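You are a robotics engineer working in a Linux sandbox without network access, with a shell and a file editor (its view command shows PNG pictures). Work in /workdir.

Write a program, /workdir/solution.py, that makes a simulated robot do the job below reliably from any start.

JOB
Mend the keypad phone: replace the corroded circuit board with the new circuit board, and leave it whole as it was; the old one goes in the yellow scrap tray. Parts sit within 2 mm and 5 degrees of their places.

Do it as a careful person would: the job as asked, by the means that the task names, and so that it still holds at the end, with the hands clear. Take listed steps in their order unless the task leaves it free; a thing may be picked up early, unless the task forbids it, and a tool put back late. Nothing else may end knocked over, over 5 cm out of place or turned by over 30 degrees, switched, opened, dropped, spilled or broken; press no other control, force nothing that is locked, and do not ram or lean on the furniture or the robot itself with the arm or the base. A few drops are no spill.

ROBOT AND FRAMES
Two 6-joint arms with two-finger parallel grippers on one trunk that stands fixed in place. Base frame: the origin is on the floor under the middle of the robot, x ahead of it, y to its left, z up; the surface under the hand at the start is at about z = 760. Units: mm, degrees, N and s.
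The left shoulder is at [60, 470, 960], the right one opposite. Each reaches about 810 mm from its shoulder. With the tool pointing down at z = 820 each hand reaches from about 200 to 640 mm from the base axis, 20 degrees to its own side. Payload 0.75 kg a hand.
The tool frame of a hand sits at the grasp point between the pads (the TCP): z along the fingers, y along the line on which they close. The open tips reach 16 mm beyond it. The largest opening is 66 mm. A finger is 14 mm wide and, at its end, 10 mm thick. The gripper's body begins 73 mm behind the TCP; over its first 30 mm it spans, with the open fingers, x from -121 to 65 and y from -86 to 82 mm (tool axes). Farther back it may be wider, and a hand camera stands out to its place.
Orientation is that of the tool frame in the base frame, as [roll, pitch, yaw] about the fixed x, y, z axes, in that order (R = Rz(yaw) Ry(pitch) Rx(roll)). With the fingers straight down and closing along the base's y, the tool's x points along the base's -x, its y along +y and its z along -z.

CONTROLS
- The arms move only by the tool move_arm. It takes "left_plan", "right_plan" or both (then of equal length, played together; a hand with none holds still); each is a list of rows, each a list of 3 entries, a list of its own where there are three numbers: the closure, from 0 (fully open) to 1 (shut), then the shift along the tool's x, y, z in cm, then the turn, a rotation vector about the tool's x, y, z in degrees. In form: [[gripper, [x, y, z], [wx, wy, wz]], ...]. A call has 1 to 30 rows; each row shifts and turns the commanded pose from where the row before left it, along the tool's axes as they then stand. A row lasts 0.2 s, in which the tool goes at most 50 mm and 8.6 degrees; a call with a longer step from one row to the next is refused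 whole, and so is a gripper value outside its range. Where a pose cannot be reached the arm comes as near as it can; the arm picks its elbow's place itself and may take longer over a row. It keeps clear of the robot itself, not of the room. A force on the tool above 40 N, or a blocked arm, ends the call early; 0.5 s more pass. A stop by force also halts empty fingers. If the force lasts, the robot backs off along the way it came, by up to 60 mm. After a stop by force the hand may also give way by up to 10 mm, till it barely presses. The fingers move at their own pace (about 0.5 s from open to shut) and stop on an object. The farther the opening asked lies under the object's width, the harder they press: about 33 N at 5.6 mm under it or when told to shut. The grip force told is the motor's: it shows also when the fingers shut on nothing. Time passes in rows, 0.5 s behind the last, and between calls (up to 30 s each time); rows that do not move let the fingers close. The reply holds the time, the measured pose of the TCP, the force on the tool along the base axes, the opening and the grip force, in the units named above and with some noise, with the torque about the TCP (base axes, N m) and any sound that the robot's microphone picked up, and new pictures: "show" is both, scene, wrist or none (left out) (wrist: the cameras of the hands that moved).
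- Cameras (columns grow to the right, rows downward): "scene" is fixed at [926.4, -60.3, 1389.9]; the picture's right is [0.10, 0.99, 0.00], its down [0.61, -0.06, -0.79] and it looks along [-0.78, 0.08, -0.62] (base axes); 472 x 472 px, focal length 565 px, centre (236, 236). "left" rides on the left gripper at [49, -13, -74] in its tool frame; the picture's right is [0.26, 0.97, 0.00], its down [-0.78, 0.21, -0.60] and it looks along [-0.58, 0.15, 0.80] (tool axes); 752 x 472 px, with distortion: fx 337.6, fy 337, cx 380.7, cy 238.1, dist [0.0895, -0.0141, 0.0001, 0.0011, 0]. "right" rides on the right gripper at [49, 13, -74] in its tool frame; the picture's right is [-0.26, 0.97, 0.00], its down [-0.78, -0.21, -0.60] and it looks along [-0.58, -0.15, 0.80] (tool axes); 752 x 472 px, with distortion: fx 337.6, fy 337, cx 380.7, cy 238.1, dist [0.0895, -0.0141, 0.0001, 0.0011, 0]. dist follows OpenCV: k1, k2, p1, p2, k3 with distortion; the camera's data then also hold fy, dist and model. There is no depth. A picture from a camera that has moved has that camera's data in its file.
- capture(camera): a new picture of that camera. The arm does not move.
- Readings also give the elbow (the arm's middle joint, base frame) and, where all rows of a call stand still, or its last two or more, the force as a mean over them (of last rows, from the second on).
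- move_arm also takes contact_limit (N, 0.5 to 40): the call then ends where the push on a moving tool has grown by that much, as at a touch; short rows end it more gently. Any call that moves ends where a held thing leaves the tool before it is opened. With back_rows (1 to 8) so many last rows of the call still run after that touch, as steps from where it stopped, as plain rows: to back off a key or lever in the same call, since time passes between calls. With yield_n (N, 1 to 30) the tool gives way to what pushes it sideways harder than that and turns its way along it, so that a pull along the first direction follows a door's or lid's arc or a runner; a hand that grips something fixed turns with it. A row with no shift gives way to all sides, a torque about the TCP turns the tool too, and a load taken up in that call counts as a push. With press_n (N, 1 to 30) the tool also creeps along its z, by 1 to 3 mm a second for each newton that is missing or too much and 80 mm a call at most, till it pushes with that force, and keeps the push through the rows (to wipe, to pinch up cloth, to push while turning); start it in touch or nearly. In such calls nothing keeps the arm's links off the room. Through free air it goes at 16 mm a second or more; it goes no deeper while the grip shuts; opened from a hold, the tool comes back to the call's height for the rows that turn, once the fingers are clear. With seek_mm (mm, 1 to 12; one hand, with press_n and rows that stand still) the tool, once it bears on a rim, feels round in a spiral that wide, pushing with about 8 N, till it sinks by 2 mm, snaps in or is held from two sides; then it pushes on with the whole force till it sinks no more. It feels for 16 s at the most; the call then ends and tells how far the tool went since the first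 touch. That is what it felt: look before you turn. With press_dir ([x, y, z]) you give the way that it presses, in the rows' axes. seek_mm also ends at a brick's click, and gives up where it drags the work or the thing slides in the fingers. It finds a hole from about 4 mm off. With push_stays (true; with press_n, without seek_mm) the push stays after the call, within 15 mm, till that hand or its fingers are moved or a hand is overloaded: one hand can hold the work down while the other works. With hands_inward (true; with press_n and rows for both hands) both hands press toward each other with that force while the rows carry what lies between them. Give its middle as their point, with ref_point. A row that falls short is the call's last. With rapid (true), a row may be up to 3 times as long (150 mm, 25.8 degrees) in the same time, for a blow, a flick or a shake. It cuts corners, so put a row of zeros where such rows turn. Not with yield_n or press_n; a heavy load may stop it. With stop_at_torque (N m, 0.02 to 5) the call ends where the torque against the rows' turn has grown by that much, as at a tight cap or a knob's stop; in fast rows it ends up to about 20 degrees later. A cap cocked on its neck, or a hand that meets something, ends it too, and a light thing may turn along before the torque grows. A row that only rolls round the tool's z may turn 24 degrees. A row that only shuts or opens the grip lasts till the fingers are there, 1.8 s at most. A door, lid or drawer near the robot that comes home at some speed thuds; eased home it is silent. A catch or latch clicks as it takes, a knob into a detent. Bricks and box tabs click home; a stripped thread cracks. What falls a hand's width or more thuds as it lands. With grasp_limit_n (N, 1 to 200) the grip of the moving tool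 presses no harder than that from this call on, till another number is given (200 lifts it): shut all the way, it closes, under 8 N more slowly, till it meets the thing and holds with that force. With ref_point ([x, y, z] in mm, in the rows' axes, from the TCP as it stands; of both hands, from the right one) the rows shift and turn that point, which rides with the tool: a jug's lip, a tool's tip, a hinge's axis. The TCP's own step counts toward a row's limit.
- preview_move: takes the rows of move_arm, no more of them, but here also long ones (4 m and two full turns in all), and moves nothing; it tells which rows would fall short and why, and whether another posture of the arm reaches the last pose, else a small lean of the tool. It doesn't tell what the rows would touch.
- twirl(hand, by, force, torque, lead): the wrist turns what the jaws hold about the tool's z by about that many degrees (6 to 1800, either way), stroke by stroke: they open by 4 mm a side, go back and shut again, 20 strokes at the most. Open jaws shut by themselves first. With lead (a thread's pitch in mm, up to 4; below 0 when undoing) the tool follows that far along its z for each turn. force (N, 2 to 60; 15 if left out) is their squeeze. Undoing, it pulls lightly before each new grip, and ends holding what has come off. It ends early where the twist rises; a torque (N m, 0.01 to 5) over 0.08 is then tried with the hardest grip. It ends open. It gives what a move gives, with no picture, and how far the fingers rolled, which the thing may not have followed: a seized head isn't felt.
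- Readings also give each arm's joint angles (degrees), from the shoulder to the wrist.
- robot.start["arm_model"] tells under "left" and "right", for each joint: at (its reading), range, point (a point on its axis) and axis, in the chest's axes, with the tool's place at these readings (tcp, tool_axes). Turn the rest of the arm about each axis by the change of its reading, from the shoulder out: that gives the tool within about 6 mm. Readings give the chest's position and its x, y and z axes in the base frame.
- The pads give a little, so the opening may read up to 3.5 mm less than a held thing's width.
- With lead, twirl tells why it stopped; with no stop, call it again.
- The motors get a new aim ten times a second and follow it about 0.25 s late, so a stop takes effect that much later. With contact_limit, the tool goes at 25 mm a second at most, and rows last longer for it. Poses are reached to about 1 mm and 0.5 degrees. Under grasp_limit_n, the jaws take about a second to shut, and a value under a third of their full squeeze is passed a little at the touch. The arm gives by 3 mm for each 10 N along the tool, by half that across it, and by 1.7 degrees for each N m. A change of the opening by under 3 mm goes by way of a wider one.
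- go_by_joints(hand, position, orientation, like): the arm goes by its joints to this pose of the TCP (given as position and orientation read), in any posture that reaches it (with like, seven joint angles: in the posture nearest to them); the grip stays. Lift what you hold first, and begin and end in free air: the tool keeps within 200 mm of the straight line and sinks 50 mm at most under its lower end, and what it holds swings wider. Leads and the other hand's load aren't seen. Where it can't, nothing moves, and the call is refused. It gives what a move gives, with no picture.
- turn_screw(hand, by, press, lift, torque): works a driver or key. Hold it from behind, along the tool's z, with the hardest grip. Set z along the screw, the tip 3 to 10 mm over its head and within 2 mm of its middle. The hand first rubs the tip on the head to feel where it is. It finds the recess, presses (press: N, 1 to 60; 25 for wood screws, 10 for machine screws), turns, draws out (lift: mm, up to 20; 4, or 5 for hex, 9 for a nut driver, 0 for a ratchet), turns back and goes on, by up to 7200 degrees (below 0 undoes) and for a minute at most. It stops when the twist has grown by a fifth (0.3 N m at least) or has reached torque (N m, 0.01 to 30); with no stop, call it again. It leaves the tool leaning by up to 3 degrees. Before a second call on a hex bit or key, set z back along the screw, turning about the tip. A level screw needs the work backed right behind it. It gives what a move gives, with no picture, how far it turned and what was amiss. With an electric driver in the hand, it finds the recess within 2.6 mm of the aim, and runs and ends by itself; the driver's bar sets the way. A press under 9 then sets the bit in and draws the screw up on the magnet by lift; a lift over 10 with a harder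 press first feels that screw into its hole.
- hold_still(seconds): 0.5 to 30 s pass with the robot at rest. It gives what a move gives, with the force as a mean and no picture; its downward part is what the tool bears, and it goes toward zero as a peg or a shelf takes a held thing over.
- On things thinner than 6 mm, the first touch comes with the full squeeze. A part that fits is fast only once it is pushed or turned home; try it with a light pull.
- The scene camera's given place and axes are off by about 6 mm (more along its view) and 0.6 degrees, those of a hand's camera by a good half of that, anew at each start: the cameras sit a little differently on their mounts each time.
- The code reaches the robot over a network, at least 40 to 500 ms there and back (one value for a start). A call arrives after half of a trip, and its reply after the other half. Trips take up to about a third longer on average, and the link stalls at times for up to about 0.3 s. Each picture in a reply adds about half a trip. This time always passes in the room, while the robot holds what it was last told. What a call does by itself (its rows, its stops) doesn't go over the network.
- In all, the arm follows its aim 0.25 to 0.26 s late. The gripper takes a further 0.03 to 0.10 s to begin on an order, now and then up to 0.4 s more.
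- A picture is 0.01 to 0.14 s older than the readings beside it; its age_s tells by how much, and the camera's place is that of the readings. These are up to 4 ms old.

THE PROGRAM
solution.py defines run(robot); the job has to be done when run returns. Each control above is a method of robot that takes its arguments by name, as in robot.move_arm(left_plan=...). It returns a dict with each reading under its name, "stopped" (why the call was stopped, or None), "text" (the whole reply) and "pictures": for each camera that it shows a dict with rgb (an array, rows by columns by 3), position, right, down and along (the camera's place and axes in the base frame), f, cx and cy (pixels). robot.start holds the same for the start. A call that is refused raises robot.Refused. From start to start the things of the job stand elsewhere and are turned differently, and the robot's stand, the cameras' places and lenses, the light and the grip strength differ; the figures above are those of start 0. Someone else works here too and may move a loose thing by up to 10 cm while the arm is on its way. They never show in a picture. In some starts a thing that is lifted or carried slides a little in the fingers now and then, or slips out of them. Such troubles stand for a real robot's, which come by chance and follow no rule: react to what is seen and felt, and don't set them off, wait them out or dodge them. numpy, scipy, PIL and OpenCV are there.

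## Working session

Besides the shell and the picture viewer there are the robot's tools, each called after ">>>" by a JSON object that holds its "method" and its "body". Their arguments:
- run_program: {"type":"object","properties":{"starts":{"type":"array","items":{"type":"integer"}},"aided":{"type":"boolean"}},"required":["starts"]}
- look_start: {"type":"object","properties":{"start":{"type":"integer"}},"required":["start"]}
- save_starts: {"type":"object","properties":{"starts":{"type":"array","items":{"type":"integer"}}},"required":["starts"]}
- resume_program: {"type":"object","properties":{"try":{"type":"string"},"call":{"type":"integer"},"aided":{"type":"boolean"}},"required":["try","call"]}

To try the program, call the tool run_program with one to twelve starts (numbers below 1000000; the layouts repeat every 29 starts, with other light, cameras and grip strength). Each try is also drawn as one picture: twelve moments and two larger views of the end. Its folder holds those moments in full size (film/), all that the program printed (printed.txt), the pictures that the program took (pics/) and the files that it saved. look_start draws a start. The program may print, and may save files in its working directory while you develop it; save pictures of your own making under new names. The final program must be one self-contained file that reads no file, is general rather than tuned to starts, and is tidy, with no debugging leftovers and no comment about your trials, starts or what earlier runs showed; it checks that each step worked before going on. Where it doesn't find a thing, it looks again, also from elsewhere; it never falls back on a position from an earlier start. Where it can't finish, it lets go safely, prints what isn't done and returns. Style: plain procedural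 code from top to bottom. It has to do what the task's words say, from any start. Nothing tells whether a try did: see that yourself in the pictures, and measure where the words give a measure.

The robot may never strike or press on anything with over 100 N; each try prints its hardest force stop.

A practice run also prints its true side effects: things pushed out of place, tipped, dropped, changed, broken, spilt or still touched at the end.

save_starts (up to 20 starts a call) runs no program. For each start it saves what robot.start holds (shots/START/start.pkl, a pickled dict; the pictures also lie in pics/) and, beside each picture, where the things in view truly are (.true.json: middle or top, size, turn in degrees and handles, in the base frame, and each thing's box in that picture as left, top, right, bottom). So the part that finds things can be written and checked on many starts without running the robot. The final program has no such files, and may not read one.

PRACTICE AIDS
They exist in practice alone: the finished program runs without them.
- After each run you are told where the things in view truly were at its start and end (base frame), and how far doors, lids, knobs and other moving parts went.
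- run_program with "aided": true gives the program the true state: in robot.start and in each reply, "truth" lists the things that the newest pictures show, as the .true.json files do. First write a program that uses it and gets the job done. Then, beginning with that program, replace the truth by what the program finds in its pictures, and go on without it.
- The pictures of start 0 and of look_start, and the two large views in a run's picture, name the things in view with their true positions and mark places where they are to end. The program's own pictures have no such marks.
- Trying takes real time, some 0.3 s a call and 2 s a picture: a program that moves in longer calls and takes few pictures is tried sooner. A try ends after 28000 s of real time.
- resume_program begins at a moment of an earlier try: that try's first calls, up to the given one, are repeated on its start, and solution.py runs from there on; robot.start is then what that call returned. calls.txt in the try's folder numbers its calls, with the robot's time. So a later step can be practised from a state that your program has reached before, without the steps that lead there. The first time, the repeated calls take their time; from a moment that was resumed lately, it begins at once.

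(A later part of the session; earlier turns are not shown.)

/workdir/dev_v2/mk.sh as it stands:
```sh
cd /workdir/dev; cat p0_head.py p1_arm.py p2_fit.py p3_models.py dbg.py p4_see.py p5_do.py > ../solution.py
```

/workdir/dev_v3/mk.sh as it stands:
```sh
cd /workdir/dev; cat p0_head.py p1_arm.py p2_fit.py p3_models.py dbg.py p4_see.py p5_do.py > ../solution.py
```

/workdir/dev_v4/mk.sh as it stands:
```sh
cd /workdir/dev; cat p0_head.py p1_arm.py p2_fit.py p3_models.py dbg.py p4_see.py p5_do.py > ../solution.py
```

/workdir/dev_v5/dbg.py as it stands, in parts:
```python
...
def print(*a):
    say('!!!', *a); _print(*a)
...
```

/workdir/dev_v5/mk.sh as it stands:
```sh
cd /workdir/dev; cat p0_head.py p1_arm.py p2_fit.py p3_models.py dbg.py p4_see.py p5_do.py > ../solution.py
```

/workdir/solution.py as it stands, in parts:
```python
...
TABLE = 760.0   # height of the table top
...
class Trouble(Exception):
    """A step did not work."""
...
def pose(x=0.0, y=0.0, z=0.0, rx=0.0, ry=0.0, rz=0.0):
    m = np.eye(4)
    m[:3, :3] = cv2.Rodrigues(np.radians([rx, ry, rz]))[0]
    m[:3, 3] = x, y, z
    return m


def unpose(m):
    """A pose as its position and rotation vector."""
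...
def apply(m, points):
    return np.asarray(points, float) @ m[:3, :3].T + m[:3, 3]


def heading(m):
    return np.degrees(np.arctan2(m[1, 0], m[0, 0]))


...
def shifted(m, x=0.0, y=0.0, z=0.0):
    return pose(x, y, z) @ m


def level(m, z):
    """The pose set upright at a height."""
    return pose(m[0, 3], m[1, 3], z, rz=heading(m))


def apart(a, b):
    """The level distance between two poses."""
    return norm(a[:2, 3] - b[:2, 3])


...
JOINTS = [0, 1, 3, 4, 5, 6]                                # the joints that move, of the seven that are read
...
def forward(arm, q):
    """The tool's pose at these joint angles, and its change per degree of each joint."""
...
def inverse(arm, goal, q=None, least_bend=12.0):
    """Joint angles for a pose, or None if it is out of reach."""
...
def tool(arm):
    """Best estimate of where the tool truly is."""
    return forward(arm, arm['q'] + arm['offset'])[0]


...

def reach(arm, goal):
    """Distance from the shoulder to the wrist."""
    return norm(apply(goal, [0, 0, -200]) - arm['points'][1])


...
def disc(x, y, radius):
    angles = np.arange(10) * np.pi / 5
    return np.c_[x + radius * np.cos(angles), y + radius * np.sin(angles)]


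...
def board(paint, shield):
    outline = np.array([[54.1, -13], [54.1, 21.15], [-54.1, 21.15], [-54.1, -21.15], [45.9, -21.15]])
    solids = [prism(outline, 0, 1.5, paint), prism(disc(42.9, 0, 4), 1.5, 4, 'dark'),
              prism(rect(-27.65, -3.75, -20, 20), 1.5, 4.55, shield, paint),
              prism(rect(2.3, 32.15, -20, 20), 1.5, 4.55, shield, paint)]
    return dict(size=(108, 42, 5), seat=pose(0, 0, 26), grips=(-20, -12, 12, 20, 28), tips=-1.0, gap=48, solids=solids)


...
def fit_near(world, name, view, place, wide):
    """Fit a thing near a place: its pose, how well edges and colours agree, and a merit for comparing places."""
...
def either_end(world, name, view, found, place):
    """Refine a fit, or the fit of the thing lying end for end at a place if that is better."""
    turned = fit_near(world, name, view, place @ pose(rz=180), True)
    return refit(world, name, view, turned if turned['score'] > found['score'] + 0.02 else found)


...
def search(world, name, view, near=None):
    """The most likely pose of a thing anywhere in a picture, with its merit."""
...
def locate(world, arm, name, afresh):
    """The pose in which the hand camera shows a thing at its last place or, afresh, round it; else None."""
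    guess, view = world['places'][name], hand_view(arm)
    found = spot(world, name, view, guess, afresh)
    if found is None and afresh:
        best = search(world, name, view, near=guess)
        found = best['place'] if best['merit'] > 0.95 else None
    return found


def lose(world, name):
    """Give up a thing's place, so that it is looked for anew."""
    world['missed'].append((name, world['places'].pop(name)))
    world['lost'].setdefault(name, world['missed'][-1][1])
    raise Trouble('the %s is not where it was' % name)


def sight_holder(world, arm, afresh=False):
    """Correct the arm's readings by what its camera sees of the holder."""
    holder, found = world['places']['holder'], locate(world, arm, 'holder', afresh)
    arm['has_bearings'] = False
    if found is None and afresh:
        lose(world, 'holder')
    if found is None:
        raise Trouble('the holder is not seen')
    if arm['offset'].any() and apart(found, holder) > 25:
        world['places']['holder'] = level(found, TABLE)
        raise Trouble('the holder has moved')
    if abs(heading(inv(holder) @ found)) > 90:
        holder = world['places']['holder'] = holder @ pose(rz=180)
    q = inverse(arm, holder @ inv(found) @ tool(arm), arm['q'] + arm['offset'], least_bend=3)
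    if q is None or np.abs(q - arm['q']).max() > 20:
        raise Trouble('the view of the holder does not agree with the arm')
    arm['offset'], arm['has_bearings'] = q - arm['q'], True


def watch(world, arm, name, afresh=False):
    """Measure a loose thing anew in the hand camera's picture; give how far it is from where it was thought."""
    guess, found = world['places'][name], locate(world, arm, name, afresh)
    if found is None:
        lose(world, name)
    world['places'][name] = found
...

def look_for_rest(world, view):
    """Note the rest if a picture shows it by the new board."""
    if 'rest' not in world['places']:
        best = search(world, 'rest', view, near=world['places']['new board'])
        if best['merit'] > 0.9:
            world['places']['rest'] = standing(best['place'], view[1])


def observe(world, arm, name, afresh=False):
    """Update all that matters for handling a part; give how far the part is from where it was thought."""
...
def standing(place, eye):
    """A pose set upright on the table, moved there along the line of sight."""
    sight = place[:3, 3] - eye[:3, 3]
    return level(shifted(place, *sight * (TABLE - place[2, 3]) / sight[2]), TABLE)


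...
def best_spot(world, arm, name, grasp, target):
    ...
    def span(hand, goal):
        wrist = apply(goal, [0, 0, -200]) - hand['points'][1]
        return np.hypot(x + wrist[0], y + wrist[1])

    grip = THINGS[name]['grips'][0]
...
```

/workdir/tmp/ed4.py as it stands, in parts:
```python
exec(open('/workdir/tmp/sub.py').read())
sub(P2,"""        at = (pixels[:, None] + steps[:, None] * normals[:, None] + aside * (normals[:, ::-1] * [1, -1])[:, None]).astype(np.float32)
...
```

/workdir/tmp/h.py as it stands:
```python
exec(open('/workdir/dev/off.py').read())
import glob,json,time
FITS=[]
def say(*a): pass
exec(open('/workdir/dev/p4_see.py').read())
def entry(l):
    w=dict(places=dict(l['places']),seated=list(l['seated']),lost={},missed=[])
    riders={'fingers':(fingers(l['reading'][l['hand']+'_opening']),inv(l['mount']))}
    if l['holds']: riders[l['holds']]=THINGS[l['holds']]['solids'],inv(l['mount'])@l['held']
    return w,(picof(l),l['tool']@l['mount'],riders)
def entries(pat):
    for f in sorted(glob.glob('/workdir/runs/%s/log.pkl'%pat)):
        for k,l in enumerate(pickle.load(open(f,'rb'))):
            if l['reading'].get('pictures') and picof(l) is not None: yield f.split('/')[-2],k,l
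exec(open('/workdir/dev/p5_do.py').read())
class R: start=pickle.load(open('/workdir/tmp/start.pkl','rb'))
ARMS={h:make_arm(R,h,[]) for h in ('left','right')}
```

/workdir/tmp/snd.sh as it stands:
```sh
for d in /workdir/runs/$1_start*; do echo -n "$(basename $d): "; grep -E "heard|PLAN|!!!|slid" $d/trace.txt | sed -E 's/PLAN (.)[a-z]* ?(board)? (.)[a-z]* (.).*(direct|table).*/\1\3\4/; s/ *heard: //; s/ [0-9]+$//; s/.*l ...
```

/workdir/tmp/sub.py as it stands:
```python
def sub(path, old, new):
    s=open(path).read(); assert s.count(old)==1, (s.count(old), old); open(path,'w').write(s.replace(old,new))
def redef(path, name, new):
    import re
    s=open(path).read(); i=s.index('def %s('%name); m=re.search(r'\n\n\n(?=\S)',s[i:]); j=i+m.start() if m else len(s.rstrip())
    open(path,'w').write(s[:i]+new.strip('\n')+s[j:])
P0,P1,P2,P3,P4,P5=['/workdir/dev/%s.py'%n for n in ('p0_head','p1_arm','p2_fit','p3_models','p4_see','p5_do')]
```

```bash
cd /workdir; cp solution.py final_v1.py; cat > tmp/ed5.py <<'E'
exec(open('/workdir/tmp/sub.py').read())
sub(P4,"""        best = search(world, name, view, near=guess)
        found = best['place'] if best['merit'] > 0.95 else None
""","""        ring = [fit_near(world, name, view, shifted(guess, x, y), True) for x, y in disc(0, 0, 20)]
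        best = max(ring, key=lambda f: f['merit'])
        best = max(either_end(world, name, view, best, best['place']), search(world, name, view, guess), key=lambda f: f['merit'])
        found = best['place'] if best['merit'] > 0.95 else None
""")
redef(P4,'sight_holder','''
def sight_holder(world, arm, afresh=False):
    """Correct the arm's readings by what its camera sees of the holder; a first sight also sets where its base stands."""
    holder, found = world['places']['holder'], locate(world, arm, 'holder', afresh)
    first, arm['has_bearings'] = not arm['has_bearings'], False
    if found is None and afresh:
        lose(world, 'holder')
    if found is None:
        raise Trouble('the holder is not seen')
    if arm['offset'].any() and apart(found, holder) > 25:
        world['places']['holder'] = level(found, TABLE)
        raise Trouble('the holder has moved')
    if abs(heading(inv(holder) @ found)) > 90:
        holder = world['places']['holder'] = holder @ pose(rz=180)
    seen = holder @ inv(found) @ tool(arm)
    if first:
        shift = (wrist(seen) - wrist(forward(arm, arm['q'])[0])) * [1, 1, 0]
        arm['points'], arm['tool'] = arm['points'] + shift, shifted(arm['tool'], *shift)
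        say('base', arm['hand'], shift, 'holder', unpose(holder))  #DBG
    q = inverse(arm, seen, arm['q'] + arm['offset'], least_bend=3)
    if q is None or np.abs(q - arm['q']).max() > 20:
        raise Trouble('the view of the holder does not agree with the arm')
    arm['offset'], arm['has_bearings'] = q - arm['q'], True
''')
redef(P4,'look_for_rest','''
def look_for_rest(world, view):
    """Note the rest if a picture shows it by the new board."""
    if 'rest' not in world['places']:
        best = search(world, 'rest', view, near=world['places']['new board'])
        others = [place for name, place in world['places'].items() if name != 'new board']
        if best['merit'] > 0.9 and all(apart(best['place'], place) > 45 for place in others):
            world['places']['rest'] = standing(best['place'], view[1])
''')
sub(P1,'''def reach(arm, goal):
    """Distance from the shoulder to the wrist."""
    return norm(apply(goal, [0, 0, -200]) - arm['points'][1])
''','''def wrist(goal):
    return apply(goal, [0, 0, -200])


def reach(arm, goal):
    """Distance from the shoulder to the wrist."""
    return norm(wrist(goal) - arm['points'][1])
''')
sub(P5,'''        wrist = apply(goal, [0, 0, -200]) - hand['points'][1]
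        return np.hypot(x + wrist[0], y + wrist[1])
''','''        way = wrist(goal) - hand['points'][1]
        return np.hypot(x + way[0], y + way[1])
''')
E
python tmp/ed5.py; sh dev/mk.sh; awk 'length>130 && !/DBG/' dev/p[0-5]*.py; grep -n "wrist" dev/p[0-5]*.py | cut -c1-140
cat > tmp/q9.py <<'E'
exec(open('/workdir/tmp/h.py').read())
import copy
# sightings with a displaced world: does the first sight absorb it?
for run,k,l in entries('039_start8[24]'):
    if l['tag']!='adjust': continue
    for err in ((0,0,0),(20,20,-9),(-25,25,8),(25,-25,5)):
        w,view=entry(l); a=copy.deepcopy({k:v for k,v in ARMS[l['hand']].items() if k!='robot'})
        a.update(reading=l['reading'],q=np.array(l['reading'][l['hand']+'_joint angles'])[JOINTS],mount=l['mount'])
        w['places']['holder']=shifted(w['places']['holder'],*err[:2])@pose(rz=err[2]); p0=a['points'][0].copy()
        try: sight_holder(w,a,True); print(run,k,l['hand'],err,(a['points'][0]-p0).round(0),a['offset'].round(1),round(reach(a,tool(a))))
        except Trouble as t: print(run,k,err,t)
E
python tmp/q9.py 2>&1 | head -40
```

```text
dev/p1_arm.py:6:WRIST = 165                                                # the largest roll of the wrist that is planned
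dev/p1_arm.py:97:        picture = 'wrist' if show and k + 30 >= len(rows) else 'none'
dev/p1_arm.py:163:def wrist(goal):
dev/p1_arm.py:168:    """Distance from the shoulder to the wrist."""
dev/p1_arm.py:169:    return norm(wrist(goal) - arm['points'][1])
dev/p4_see.py:166:        shift = (wrist(seen) - wrist(forward(arm, arm['q'])[0])) * [1, 1, 0]
dev/p5_do.py:92:        way = wrist(goal) - hand['points'][1]
dev/p5_do.py:268:    """The heading in which to carry a part: end first if the wrist allows, so that its long sides stay free if it falls.""
039_start82 1 left (0, 0, 0) [  3. -13.   0.] [-0.   0.   0.1 -0.6  1.3  0.1] 507
039_start82 1 left (20, 20, -9) [26. 10.  0.] [ 0.   0.   0.1 -0.8  1.2 -8.9] 507
039_start82 1 left (-25, 25, 8) [-25.   8.   0.] [-0.   0.   0.1 -0.4  1.4  8. ] 507
039_start82 1 left (25, -25, 5) [ 26. -40.   0.] [-0.   0.   0.1 -0.4  1.4  5. ] 507
039_start82 2 left (0, 0, 0) [  3. -15.   0.] [-0.   0.   0.  -0.7  1.6  0.1] 488
039_start82 2 left (20, 20, -9) [27.  8.  0.] [ 0.   0.   0.  -0.7  1.6 -8.9] 488
039_start82 2 left (-25, 25, 8) [-26.   7.   0.] [-0.   0.   0.  -0.6  1.7  8. ] 488
039_start82 2 left (25, -25, 5) [ 26. -42.   0.] [-0.   0.   0.  -0.7  1.7  5.1] 488
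039_start82 42 right (0, 0, 0) [  1. -19.   0.] [ 0.  -0.  -0.   1.8  0.7  6.3] 566
039_start82 42 right (20, 20, -9) [13.  5.  0.] [-0.  -0.  -0.1  2.   0.5 15.2] 566
039_start82 42 right (-25, 25, 8) [-16.   4.   0.] [ 0.  -0.  -0.   1.6  1.  -1.7] 566
039_start82 42 right (25, -25, 5) [ 31. -46.   0.] [ 0.  -0.  -0.   1.7  0.9  1.3] 566
039_start82 43 right (0, 0, 0) [  5. -19.   0.] [ 0.  -0.1 -0.2  2.1  1.3  6.2] 574
039_start82 43 right (20, 20, -9) [21.  4.  0.] [-0.  -0.1 -0.2  2.2  1.3 15.1] 574
039_start82 43 right (-25, 25, 8) [-16.   5.   0.] [ 0.  -0.1 -0.2  2.   1.4 -1.8] 574
039_start82 43 right (25, -25, 5) [ 32. -45.   0.] [ 0.  -0.1 -0.2  2.1  1.4  1.2] 574
039_start84 0 left (0, 0, 0) [7. 5. 0.] [ 0.   0.   0.   0.6 -0.2 -0.8] 539
039_start84 0 left (20, 20, -9) [34. 27.  0.] [ 0.   0.   0.   0.5 -0.  -9.8] 539
039_start84 0 left (-25, 25, 8) [-24.  28.   0.] [-0.   0.   0.   0.7 -0.3  7.2] 539
039_start84 0 left (25, -25, 5) [ 28. -21.   0.] [-0.   0.   0.   0.7 -0.2  4.2] 539
039_start84 1 left (0, 0, 0) [8. 6. 0.] [ 0.   0.   0.1  0.7  0.1 -0.9] 533
039_start84 1 left (20, 20, -9) [33. 28.  0.] [ 0.   0.   0.1  0.7  0.1 -9.9] 533
039_start84 1 left (-25, 25, 8) [-20.  28.   0.] [-0.   0.   0.1  0.7  0.   7.1] 533
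039_start84 1 left (25, -25, 5) [ 31. -21.   0.] [-0.   0.   0.1  0.7  0.1  4.1] 533
039_start84 43 right (0, 0, 0) [11.  4.  0.] [ 0.   0.   0.1 -0.2  1.3 -1.2] 543
039_start84 43 right (20, 20, -9) [26. 26.  0.] [-0.   0.   0.1  0.2  1.4  7.7] 543
039_start84 43 right (-25, 25, 8) [-10.  28.   0.] [ 0.   0.   0.1 -0.5  1.2 -9.2] 543
039_start84 43 right (25, -25, 5) [ 39. -21.   0.] [ 0.   0.   0.1 -0.4  1.3 -6.2] 543
039_start84 44 right (0, 0, 0) [11.  3.  0.] [ 0.   0.   0.1  0.1  1.3 -1.4] 528
039_start84 44 right (20, 20, -9) [27. 26.  0.] [-0.   0.   0.1  0.1  1.2  7.6] 528
039_start84 44 right (-25, 25, 8) [-9. 26.  0.] [ 0.   0.   0.1  0.   1.3 -9.4] 528
039_start84 44 right (25, -25, 5) [ 39. -23.   0.] [ 0.   0.   0.1  0.1  1.3 -6.4] 528
```

```bash
cd /workdir; sed -i "s/np.abs(q - arm\['q'\]).max() > 20:/np.abs(q - arm['q']).max() > 30:/" dev/p4_see.py; sh dev/mk.sh; grep -c "max() > 30" solution.py
```

```text
1
```

>>> {"method": "run_program", "body": {"starts": [89,91,97,98,99,100,101,102,103,104,105,106]}}

```text
start 89: the program ran to its end; ended at 1006 s after 275 calls; force stops 0; side effects: none; picture: runs/041_start89/film.png
truly, at the start (base frame, mm): new circuit board middle [318.0, 139.0, 763.0], turned -88.0 degrees; inner frame middle [350.0, 50.0, 792.0], turned -90.0 degrees; blue back cover middle [350.0, 50.0, 798.0], turned -90.0 degrees; yellow scrap tray top [350.0, -115.0, 764.0], turned -90.0 degrees; board rest middle [350.0, 195.0, 765.0], turned -90.0 degrees; yellow scrap tray middle [350.0, -115.0, 771.0], turned -90.0 degrees; keypad phone holder middle [350.0, 50.0, 774.0], turned -90.0 degrees; charging plug middle [423.0, -280.0, 763.0], turned -90.0 degrees; charging cable middle [391.0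, -363.0, 763.0]; phone with a flat battery middle [550.0, -210.0, 764.0], turned 90.0 degrees; spare battery middle [565.0, -140.0, 763.0], turned -90.0 degrees; spare battery middle [565.0, -75.0, 763.0], turned -90.0 degrees; spare battery middle [565.0, -10.0, 763.0], turned -90.0 degrees
truly, at the end (base frame, mm): inner frame middle [350.0, 48.0, 792.0], turned -90.0 degrees; blue back cover middle [350.0, 48.0, 798.0], turned -90.0 degrees; corroded circuit board middle [349.0, -122.0, 767.0], turned -89.0 degrees; yellow scrap tray top [349.0, -124.0, 764.0], turned -89.0 degrees; charging cable middle [391.0, -363.0, 763.0]; board rest middle [349.0, 194.0, 765.0], turned -88.0 degrees; charging plug middle [423.0, -280.0, 763.0], turned -90.0 degrees; yellow scrap tray middle [349.0, -124.0, 771.0], turned -89.0 degrees; bench charger middle [490.0, -510.0, 777.0], turned -90.0 degrees; keypad phone holder middle [350.0, 48.0, 774.0], turned -90.0 degrees; phone with a flat battery middle [550.0, -210.0, 764.0], turned 90.0 degrees; warming plate key middle [610.0, -440.0, 788.0], slid to -0.0 (shut 0.0, open 2.0); spare battery middle [565.0, -140.0, 763.0], turned -90.0 degrees
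truly, parts that move: warming plate key slides from 0 (shut) to 2 (open) mm: -0 at the start, -0 to -0 on the way, -0 at the end; short tweezers leg turns from 0 (shut) to 3 (open) degrees: -0 at the start, -0 to -0 on the way, -0 at the end
the cover has slipped
the cover has slipped
the cover is not where it was
the cover has slipped
the cover has slipped
the cover is not where it was
the cover has slipped
the frame is not where it was
The phone is mended and the old board is in the tray.

start 91: the program ran to its end; ended at 658 s after 195 calls; force stops 0; side effects: none; picture: runs/041_start91/film.png
truly, at the start (base frame, mm): new circuit board middle [444.0, 224.0, 769.0], turned -42.0 degrees; inner frame middle [350.0, 50.0, 792.0], turned -90.0 degrees; blue back cover middle [350.0, 50.0, 798.0], turned -90.0 degrees; yellow scrap tray top [350.0, -115.0, 764.0], turned -90.0 degrees; yellow scrap tray middle [350.0, -115.0, 771.0], turned -90.0 degrees; keypad phone holder middle [350.0, 50.0, 774.0], turned -90.0 degrees; charging plug middle [423.0, -280.0, 763.0], turned -90.0 degrees; spare battery middle [565.0, -75.0, 763.0], turned -90.0 degrees; spare battery middle [565.0, -140.0, 763.0], turned -90.0 degrees; spare battery middle [565.0, -10.0, 763.0], turned -90.0 degrees; phone with a flat battery middle [550.0, -210.0, 764.0], turned 90.0 degrees; board rest middle [443.0, 170.0, 765.0], turned -110.0 degrees; charging cable middle [391.0, -363.0, 763.0]
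truly, at the end (base frame, mm): inner frame middle [350.0, 49.0, 792.0], turned -90.0 degrees; blue back cover middle [350.0, 49.0, 798.0], turned -90.0 degrees; corroded circuit board middle [348.0, -116.0, 767.0], turned -90.0 degrees; yellow scrap tray top [350.0, -115.0, 764.0], turned -90.0 degrees; charging cable middle [391.0, -363.0, 763.0]; charging plug middle [423.0, -280.0, 763.0], turned -90.0 degrees; yellow scrap tray middle [350.0, -115.0, 771.0], turned -90.0 degrees; board rest middle [444.0, 169.0, 765.0], turned -110.0 degrees; bench charger middle [490.0, -510.0, 777.0], turned -90.0 degrees; phone with a flat battery middle [550.0, -210.0, 764.0], turned 90.0 degrees; keypad phone holder middle [350.0, 49.0, 774.0], turned -90.0 degrees; warming plate key middle [610.0, -440.0, 788.0], slid to -0.0 (shut 0.0, open 2.0); spare battery middle [565.0, -140.0, 763.0], turned -90.0 degrees; spare battery middle [565.0, -75.0, 763.0], turned -90.0 degrees; screen warming plate middle [680.0, -370.0, 797.0], turned -90.0 degrees
truly, parts that move: warming plate key slides from 0 (shut) to 2 (open) mm: -0 at the start, -0 to -0 on the way, -0 at the end; short tweezers leg turns from 0 (shut) to 3 (open) degrees: -0 at the start, -0 to -0 on the way, -0 at the end
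the left hand was stopped: stopped in row 7 (left hand): the held thing left the tool; the commanded pose is now the measured one
The phone is mended and the old board is in the tray.

start 97: the program ran to its end; ended at 580 s after 170 calls; force stops 0; side effects: none; picture: runs/041_start97/film.png
truly, at the start (base frame, mm): new circuit board middle [375.0, 186.0, 767.0], turned -149.0 degrees; inner frame middle [350.0, 50.0, 792.0], turned -90.0 degrees; blue back cover middle [350.0, 50.0, 798.0], turned -90.0 degrees; yellow scrap tray top [350.0, -115.0, 764.0], turned -90.0 degrees; yellow scrap tray middle [350.0, -115.0, 771.0], turned -90.0 degrees; keypad phone holder middle [350.0, 50.0, 774.0], turned -90.0 degrees; charging plug middle [423.0, -280.0, 763.0], turned -90.0 degrees; board rest middle [440.0, 202.0, 765.0], turned -102.0 degrees; phone with a flat battery middle [550.0, -210.0, 764.0], turned 90.0 degrees; spare battery middle [565.0, -140.0, 763.0], turned -90.0 degrees; spare battery middle [565.0, -75.0, 763.0], turned -90.0 degrees; charging cable middle [391.0, -363.0, 763.0]; spare battery middle [565.0, -10.0, 763.0], turned -90.0 degrees
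truly, at the end (base frame, mm): inner frame middle [350.0, 50.0, 792.0], turned -90.0 degrees; blue back cover middle [350.0, 50.0, 798.0], turned -90.0 degrees; corroded circuit board middle [351.0, -118.0, 767.0], turned -89.0 degrees; yellow scrap tray top [350.0, -116.0, 764.0], turned -90.0 degrees; charging cable middle [391.0, -363.0, 763.0]; charging plug middle [423.0, -280.0, 763.0], turned -90.0 degrees; board rest middle [440.0, 202.0, 765.0], turned -102.0 degrees; yellow scrap tray middle [350.0, -116.0, 771.0], turned -90.0 degrees; bench charger middle [490.0, -510.0, 777.0], turned -90.0 degrees; keypad phone holder middle [350.0, 50.0, 774.0], turned -90.0 degrees; phone with a flat battery middle [550.0, -210.0, 764.0], turned 90.0 degrees; warming plate key middle [610.0, -440.0, 788.0], slid to -0.0 (shut 0.0, open 2.0); spare battery middle [565.0, -140.0, 763.0], turned -90.0 degrees; screen warming plate middle [680.0, -370.0, 797.0], turned -90.0 degrees
truly, parts that move: warming plate key slides from 0 (shut) to 2 (open) mm: -0 at the start, -0 to -0 on the way, -0 at the end; short tweezers leg turns from 0 (shut) to 3 (open) degrees: -0 at the start, -0 to -0 on the way, -0 at the end
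The phone is mended and the old board is in the tray.

start 98: the program ran to its end; ended at 584 s after 180 calls; force stops 0; side effects: none; picture: runs/041_start98/film.png
truly, at the start (base frame, mm): new circuit board middle [490.0, 194.0, 769.0], turned -80.0 degrees; inner frame middle [450.0, 50.0, 792.0], turned -90.0 degrees; blue back cover middle [450.0, 50.0, 798.0], turned -90.0 degrees; yellow scrap tray top [450.0, -115.0, 764.0], turned -90.0 degrees; yellow scrap tray middle [450.0, -115.0, 771.0], turned -90.0 degrees; keypad phone holder middle [450.0, 50.0, 774.0], turned -90.0 degrees; board rest middle [570.0, 224.0, 765.0], turned -60.0 degrees; spare battery middle [665.0, -75.0, 763.0], turned -90.0 degrees; charging cable middle [491.0, -363.0, 763.0]; spare battery middle [665.0, -10.0, 763.0], turned -90.0 degrees; spare battery middle [665.0, -140.0, 763.0], turned -90.0 degrees; phone with a flat battery middle [650.0, -210.0, 764.0], turned 90.0 degrees
truly, at the end (base frame, mm): inner frame middle [450.0, 50.0, 792.0], turned -90.0 degrees; blue back cover middle [450.0, 50.0, 798.0], turned -90.0 degrees; corroded circuit board middle [448.0, -117.0, 767.0], turned -90.0 degrees; yellow scrap tray top [447.0, -117.0, 764.0], turned -90.0 degrees; charging cable middle [491.0, -363.0, 763.0]; charging plug middle [523.0, -280.0, 763.0], turned -90.0 degrees; yellow scrap tray middle [447.0, -117.0, 771.0], turned -90.0 degrees; board rest middle [570.0, 224.0, 765.0], turned -60.0 degrees; keypad phone holder middle [450.0, 50.0, 774.0], turned -90.0 degrees; bench charger middle [590.0, -510.0, 777.0], turned -90.0 degrees
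The phone is mended and the old board is in the tray.

start 99: the program ran to its end; ended at 635 s after 193 calls; force stops 0; side effects: none; picture: runs/041_start99/film.png
truly, at the start (base frame, mm): new circuit board middle [398.0, 184.0, 772.0], turned -126.0 degrees; inner frame middle [350.0, 50.0, 792.0], turned -90.0 degrees; blue back cover middle [350.0, 50.0, 798.0], turned -90.0 degrees; yellow scrap tray top [350.0, -115.0, 764.0], turned -90.0 degrees; yellow scrap tray middle [350.0, -115.0, 771.0], turned -90.0 degrees; keypad phone holder middle [350.0, 50.0, 774.0], turned -90.0 degrees; board rest middle [354.0, 213.0, 765.0], turned -108.0 degrees; charging plug middle [423.0, -280.0, 763.0], turned -90.0 degrees; spare battery middle [565.0, -75.0, 763.0], turned -90.0 degrees; spare battery middle [565.0, -140.0, 763.0], turned -90.0 degrees; phone with a flat battery middle [550.0, -210.0, 764.0], turned 90.0 degrees; spare battery middle [565.0, -10.0, 763.0], turned -90.0 degrees; charging cable middle [391.0, -363.0, 763.0]
truly, at the end (base frame, mm): inner frame middle [350.0, 48.0, 792.0], turned -90.0 degrees; blue back cover middle [350.0, 48.0, 798.0], turned -91.0 degrees; corroded circuit board middle [348.0, -117.0, 767.0], turned -89.0 degrees; yellow scrap tray top [350.0, -115.0, 764.0], turned -90.0 degrees; charging cable middle [391.0, -363.0, 763.0]; board rest middle [354.0, 213.0, 765.0], turned -108.0 degrees; charging plug middle [423.0, -280.0, 763.0], turned -90.0 degrees; yellow scrap tray middle [350.0, -115.0, 771.0], turned -90.0 degrees; bench charger middle [490.0, -510.0, 777.0], turned -90.0 degrees; phone with a flat battery middle [550.0, -210.0, 764.0], turned 90.0 degrees; keypad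 phone holder middle [350.0, 48.0, 774.0], turned -90.0 degrees; warming plate key middle [610.0, -440.0, 788.0], slid to -0.0 (shut 0.0, open 2.0); spare battery middle [565.0, -140.0, 763.0], turned -90.0 degrees
truly, parts that move: warming plate key slides from 0 (shut) to 2 (open) mm: -0 at the start, -0 to -0 on the way, -0 at the end; short tweezers leg turns from 0 (shut) to 3 (open) degrees: -0 at the start, -0 to -0 on the way, -0 at the end
The phone is mended and the old board is in the tray.

start 100: the program ran to its end; ended at 590 s after 174 calls; force stops 0; side effects: none; picture: runs/041_start100/film.png
truly, at the start (base frame, mm): new circuit board middle [460.0, 101.0, 774.0], turned -98.0 degrees; inner frame middle [350.0, 0.0, 792.0], turned -90.0 degrees; blue back cover middle [350.0, 0.0, 798.0], turned -90.0 degrees; yellow scrap tray top [350.0, -165.0, 764.0], turned -90.0 degrees; board rest middle [430.0, 106.0, 765.0], turned -87.0 degrees; keypad phone holder middle [350.0, 0.0, 774.0], turned -90.0 degrees; yellow scrap tray middle [350.0, -165.0, 771.0], turned -90.0 degrees; spare battery middle [565.0, -60.0, 763.0], turned -90.0 degrees; charging plug middle [423.0, -330.0, 763.0], turned -90.0 degrees; spare battery middle [565.0, -125.0, 763.0], turned -90.0 degrees; spare battery middle [565.0, -190.0, 763.0], turned -90.0 degrees; phone with a flat battery middle [550.0, -260.0, 764.0], turned 90.0 degrees
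truly, at the end (base frame, mm): inner frame middle [350.0, -1.0, 792.0], turned -90.0 degrees; blue back cover middle [350.0, -1.0, 798.0], turned -90.0 degrees; corroded circuit board middle [352.0, -166.0, 767.0], turned -90.0 degrees; yellow scrap tray top [350.0, -165.0, 764.0], turned -90.0 degrees; charging cable middle [391.0, -413.0, 763.0]; charging plug middle [423.0, -330.0, 763.0], turned -90.0 degrees; yellow scrap tray middle [350.0, -165.0, 771.0], turned -90.0 degrees; phone with a flat battery middle [550.0, -260.0, 764.0], turned 90.0 degrees; board rest middle [430.0, 106.0, 765.0], turned -87.0 degrees; bench charger middle [490.0, -560.0, 777.0], turned -90.0 degrees; spare battery middle [565.0, -190.0, 763.0], turned -90.0 degrees; keypad phone holder middle [350.0, -1.0, 774.0], turned -90.0 degrees; warming plate key middle [610.0, -490.0, 788.0], slid to -0.0 (shut 0.0, open 2.0); spare battery middle [565.0, -125.0, 763.0], turned -90.0 degrees
truly, parts that move: warming plate key slides from 0 (shut) to 2 (open) mm: -0 at the start, -0 to -0 on the way, -0 at the end
the left hand was stopped: stopped in row 1 (left hand): the held thing left the tool; the commanded pose is now the measured one
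the frame is not where it was
The phone is mended and the old board is in the tray.

start 101: the program ran to its end; ended at 525 s after 171 calls; force stops 0; side effects: none; picture: runs/041_start101/film.png
truly, at the start (base frame, mm): new circuit board middle [374.0, 153.0, 763.0], turned -62.0 degrees; inner frame middle [450.0, -50.0, 792.0], turned -90.0 degrees; blue back cover middle [450.0, -50.0, 798.0], turned -90.0 degrees; yellow scrap tray top [450.0, -215.0, 764.0], turned -90.0 degrees; board rest middle [450.0, 95.0, 765.0], turned -90.0 degrees; keypad phone holder middle [450.0, -50.0, 774.0], turned -90.0 degrees; yellow scrap tray middle [450.0, -215.0, 771.0], turned -90.0 degrees; charging plug middle [523.0, -380.0, 763.0], turned -90.0 degrees
truly, at the end (base frame, mm): new circuit board middle [450.0, -50.0, 789.0], turned -90.0 degrees; inner frame middle [450.0, -50.0, 792.0], turned -90.0 degrees; blue back cover middle [450.0, -50.0, 798.0], turned -90.0 degrees; corroded circuit board middle [448.0, -215.0, 767.0], turned -90.0 degrees; yellow scrap tray top [450.0, -215.0, 764.0], turned -90.0 degrees; yellow scrap tray middle [450.0, -215.0, 771.0], turned -90.0 degrees; charging cable middle [491.0, -463.0, 763.0]; charging plug middle [523.0, -380.0, 763.0], turned -90.0 degrees; board rest middle [450.0, 95.0, 765.0], turned -90.0 degrees; keypad phone holder middle [450.0, -50.0, 774.0], turned -90.0 degrees; phone with a flat battery middle [650.0, -310.0, 764.0], turned 90.0 degrees
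truly, parts that move: warming plate key slides from 0 (shut) to 2 (open) mm: -0 at the start, -0 to -0 on the way, -0 at the end
The phone is mended and the old board is in the tray.

start 102: the program ran to its end; ended at 578 s after 174 calls; force stops 0; side effects: none; picture: runs/041_start102/film.png
truly, at the start (base frame, mm): new circuit board middle [486.0, 156.0, 765.0], turned -84.0 degrees; inner frame middle [400.0, 50.0, 792.0], turned -90.0 degrees; blue back cover middle [400.0, 50.0, 798.0], turned -90.0 degrees; yellow scrap tray top [400.0, -115.0, 764.0], turned -90.0 degrees; yellow scrap tray middle [400.0, -115.0, 771.0], turned -90.0 degrees; keypad phone holder middle [400.0, 50.0, 774.0], turned -90.0 degrees; charging plug middle [473.0, -280.0, 763.0], turned -90.0 degrees; board rest middle [390.0, 184.0, 765.0], turned -79.0 degrees; phone with a flat battery middle [600.0, -210.0, 764.0], turned 90.0 degrees; spare battery middle [615.0, -140.0, 763.0], turned -90.0 degrees; spare battery middle [615.0, -75.0, 763.0], turned -90.0 degrees; charging cable middle [441.0, -363.0, 763.0]; spare battery middle [615.0, -10.0, 763.0], turned -90.0 degrees
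truly, at the end (base frame, mm): inner frame middle [400.0, 50.0, 792.0], turned -90.0 degrees; blue back cover middle [400.0, 50.0, 798.0], turned -90.0 degrees; corroded circuit board middle [399.0, -111.0, 767.0], turned -90.0 degrees; yellow scrap tray top [400.0, -114.0, 764.0], turned -90.0 degrees; charging cable middle [441.0, -363.0, 763.0]; board rest middle [390.0, 184.0, 765.0], turned -79.0 degrees; charging plug middle [473.0, -280.0, 763.0], turned -90.0 degrees; yellow scrap tray middle [400.0, -114.0, 771.0], turned -90.0 degrees; keypad phone holder middle [400.0, 50.0, 774.0], turned -90.0 degrees; bench charger middle [540.0, -510.0, 777.0], turned -90.0 degrees; phone with a flat battery middle [600.0, -210.0, 764.0], turned 90.0 degrees
The phone is mended and the old board is in the tray.

start 103: the program ran to its end; ended at 610 s after 183 calls; force stops 0; side effects: none; picture: runs/041_start103/film.png
truly, at the start (base frame, mm): new circuit board middle [436.0, 197.0, 770.0], turned 12.0 degrees; inner frame middle [450.0, 50.0, 792.0], turned -90.0 degrees; blue back cover middle [450.0, 50.0, 798.0], turned -90.0 degrees; yellow scrap tray top [450.0, -115.0, 764.0], turned -90.0 degrees; yellow scrap tray middle [450.0, -115.0, 771.0], turned -90.0 degrees; board rest middle [492.0, 196.0, 765.0], turned -66.0 degrees; keypad phone holder middle [450.0, 50.0, 774.0], turned -90.0 degrees; charging plug middle [523.0, -280.0, 763.0], turned -90.0 degrees; charging cable middle [491.0, -363.0, 763.0]; phone with a flat battery middle [650.0, -210.0, 764.0], turned 90.0 degrees; spare battery middle [665.0, -140.0, 763.0], turned -90.0 degrees; spare battery middle [665.0, -75.0, 763.0], turned -90.0 degrees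; spare battery middle [665.0, -10.0, 763.0], turned -90.0 degrees
truly, at the end (base frame, mm): inner frame middle [450.0, 50.0, 792.0], turned -90.0 degrees; blue back cover middle [450.0, 50.0, 798.0], turned -90.0 degrees; corroded circuit board middle [448.0, -113.0, 767.0], turned -89.0 degrees; yellow scrap tray top [450.0, -114.0, 764.0], turned -90.0 degrees; charging cable middle [491.0, -363.0, 763.0]; board rest middle [492.0, 196.0, 765.0], turned -66.0 degrees; charging plug middle [523.0, -280.0, 763.0], turned -90.0 degrees; yellow scrap tray middle [450.0, -114.0, 771.0], turned -90.0 degrees; keypad phone holder middle [450.0, 50.0, 774.0], turned -90.0 degrees; bench charger middle [590.0, -510.0, 777.0], turned -90.0 degrees
truly, parts that move: warming plate key slides from 0 (shut) to 2 (open) mm: -0 at the start, -0 to -0 on the way, -0 at the end
the left hand was stopped: stopped in row 17 (left hand): the held thing left the tool; the commanded pose is now the measured one
The phone is mended and the old board is in the tray.

start 104: the program ran to its end; ended at 677 s after 182 calls; force stops 0; side effects: none; picture: runs/041_start104/film.png
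truly, at the start (base frame, mm): new circuit board middle [426.0, 156.0, 768.0], turned -83.0 degrees; inner frame middle [450.0, -50.0, 792.0], turned -90.0 degrees; blue back cover middle [450.0, -50.0, 798.0], turned -90.0 degrees; yellow scrap tray top [450.0, -215.0, 764.0], turned -90.0 degrees; yellow scrap tray middle [450.0, -215.0, 771.0], turned -90.0 degrees; keypad phone holder middle [450.0, -50.0, 774.0], turned -90.0 degrees; board rest middle [505.0, 123.0, 765.0], turned -97.0 degrees; charging plug middle [523.0, -380.0, 763.0], turned -90.0 degrees; spare battery middle [665.0, -175.0, 763.0], turned -90.0 degrees; spare battery middle [665.0, -240.0, 763.0], turned -90.0 degrees; spare battery middle [665.0, -110.0, 763.0], turned -90.0 degrees; phone with a flat battery middle [650.0, -310.0, 764.0], turned 90.0 degrees; charging cable middle [491.0, -463.0, 763.0]
truly, at the end (base frame, mm): new circuit board middle [450.0, -49.0, 789.0], turned -90.0 degrees; inner frame middle [450.0, -49.0, 792.0], turned -90.0 degrees; blue back cover middle [450.0, -49.0, 798.0], turned -90.0 degrees; corroded circuit board middle [450.0, -214.0, 767.0], turned -90.0 degrees; yellow scrap tray top [450.0, -215.0, 764.0], turned -90.0 degrees; yellow scrap tray middle [450.0, -215.0, 771.0], turned -90.0 degrees; charging cable middle [491.0, -463.0, 763.0]; charging plug middle [523.0, -380.0, 763.0], turned -90.0 degrees; board rest middle [505.0, 123.0, 765.0], turned -97.0 degrees; keypad phone holder middle [450.0, -49.0, 774.0], turned -90.0 degrees; phone with a flat battery middle [650.0, -310.0, 764.0], turned 90.0 degrees
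truly, parts that move: warming plate key slides from 0 (shut) to 2 (open) mm: -0 at the start, -0 to -0 on the way, -0 at the end
the right hand was stopped: stopped in row 5 (right hand): the held thing left the tool; the commanded pose is now the measured one
The phone is mended and the old board is in the tray.

start 105: the program ran to its end; ended at 796 s after 354 calls; force stops 0; side effects: none; picture: runs/041_start105/film.png
truly, at the start (base frame, mm): new circuit board middle [413.0, 207.0, 769.0], turned 85.0 degrees; inner frame middle [350.0, 50.0, 792.0], turned -90.0 degrees; blue back cover middle [350.0, 50.0, 798.0], turned -90.0 degrees; yellow scrap tray top [350.0, -115.0, 764.0], turned -90.0 degrees; yellow scrap tray middle [350.0, -115.0, 771.0], turned -90.0 degrees; board rest middle [370.0, 245.0, 765.0], turned -107.0 degrees; keypad phone holder middle [350.0, 50.0, 774.0], turned -90.0 degrees; charging plug middle [423.0, -280.0, 763.0], turned -90.0 degrees; spare battery middle [565.0, -140.0, 763.0], turned -90.0 degrees; phone with a flat battery middle [550.0, -210.0, 764.0], turned 90.0 degrees; spare battery middle [565.0, -75.0, 763.0], turned -90.0 degrees; charging cable middle [391.0, -363.0, 763.0]; spare battery middle [565.0, -10.0, 763.0], turned -90.0 degrees
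truly, at the end (base frame, mm): new circuit board middle [413.0, 207.0, 769.0], turned 85.0 degrees; keypad phone battery middle [266.0, 169.0, 764.0], turned -89.0 degrees; inner frame middle [451.0, 410.0, 765.0], turned -104.0 degrees; blue back cover middle [443.0, 323.0, 765.0], turned -105.0 degrees; corroded circuit board middle [238.0, 24.0, 763.0], turned 2.0 degrees; yellow scrap tray top [350.0, -115.0, 764.0], turned -90.0 degrees; charging cable middle [391.0, -363.0, 763.0]; board rest middle [370.0, 245.0, 765.0], turned -107.0 degrees; charging plug middle [423.0, -280.0, 763.0], turned -90.0 degrees; yellow scrap tray middle [350.0, -115.0, 771.0], turned -90.0 degrees; bench charger middle [490.0, -510.0, 777.0], turned -90.0 degrees; keypad phone holder middle [350.0, 48.0, 774.0], turned -90.0 degrees; phone with a flat battery middle [550.0, -210.0, 764.0], turned 90.0 degrees; warming plate key middle [610.0, -440.0, 788.0], slid to -0.0 (shut 0.0, open 2.0); spare battery middle [565.0, -140.0, 763.0], turned -90.0 degrees
truly, parts that move: warming plate key slides from 0 (shut) to 2 (open) mm: -0 at the start, -0 to -0 on the way, -0 at the end; short tweezers leg turns from 0 (shut) to 3 (open) degrees: -0 at the start, -0 to -0 on the way, -0 at the end
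the fingers do not get round the old board
the fingers do not get round the old board
the fingers do not get round the old board
the fingers do not get round the old board
the fingers do not get round the old board
the right hand was stopped: stopped in row 1 (right hand): the arm was blocked (arm near the robot's body); the commanded pose is now the measured one
the fingers do not get round the old board
the fingers do not get round the old board
the fingers do not get round the old board
the fingers do not get round the old board
the fingers do not get round the old board
the fingers do not get round the old board
the fingers do not get round the old board
the old board could not be moved to its place
Not done: put the old board in the tray; fit the new board and close the phone

start 106: the program ran to its end; ended at 955 s after 312 calls; force stops 0; side effects: none; picture: runs/041_start106/film.png
truly, at the start (base frame, mm): new circuit board middle [524.0, 162.0, 768.0], turned -73.0 degrees; inner frame middle [450.0, 50.0, 792.0], turned -90.0 degrees; blue back cover middle [450.0, 50.0, 798.0], turned -90.0 degrees; yellow scrap tray top [450.0, -115.0, 764.0], turned -90.0 degrees; yellow scrap tray middle [450.0, -115.0, 771.0], turned -90.0 degrees; keypad phone holder middle [450.0, 50.0, 774.0], turned -90.0 degrees; board rest middle [430.0, 183.0, 765.0], turned -103.0 degrees; charging plug middle [523.0, -280.0, 763.0], turned -90.0 degrees; charging cable middle [491.0, -363.0, 763.0]; spare battery middle [665.0, -75.0, 763.0], turned -90.0 degrees; spare battery middle [665.0, -140.0, 763.0], turned -90.0 degrees; phone with a flat battery middle [650.0, -210.0, 764.0], turned 90.0 degrees; spare battery middle [665.0, -10.0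, 763.0], turned -90.0 degrees
truly, at the end (base frame, mm): inner frame middle [450.0, 49.0, 792.0], turned -90.0 degrees; blue back cover middle [450.0, 49.0, 798.0], turned -90.0 degrees; corroded circuit board middle [449.0, -114.0, 767.0], turned -90.0 degrees; yellow scrap tray top [450.0, -115.0, 764.0], turned -90.0 degrees; board rest middle [430.0, 183.0, 765.0], turned -103.0 degrees; charging cable middle [491.0, -363.0, 763.0]; charging plug middle [523.0, -280.0, 763.0], turned -90.0 degrees; yellow scrap tray middle [450.0, -115.0, 771.0], turned -90.0 degrees; keypad phone holder middle [450.0, 49.0, 774.0], turned -90.0 degrees; bench charger middle [590.0, -510.0, 777.0], turned -90.0 degrees
truly, parts that move: short tweezers leg turns from 0 (shut) to 3 (open) degrees: -0 at the start, -0 to -0 on the way, -0 at the end
the left hand was stopped: stopped in row 9 (left hand): the held thing left the tool; the commanded pose is now the measured one
the new board is not where it was
the left hand was stopped: stopped in row 17 (left hand): the held thing left the tool; the commanded pose is now the measured one
the left hand was stopped: stopped in row 8 (left hand): the held thing left the tool; the commanded pose is now the measured one
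The phone is mended and the old board is in the tray.
```

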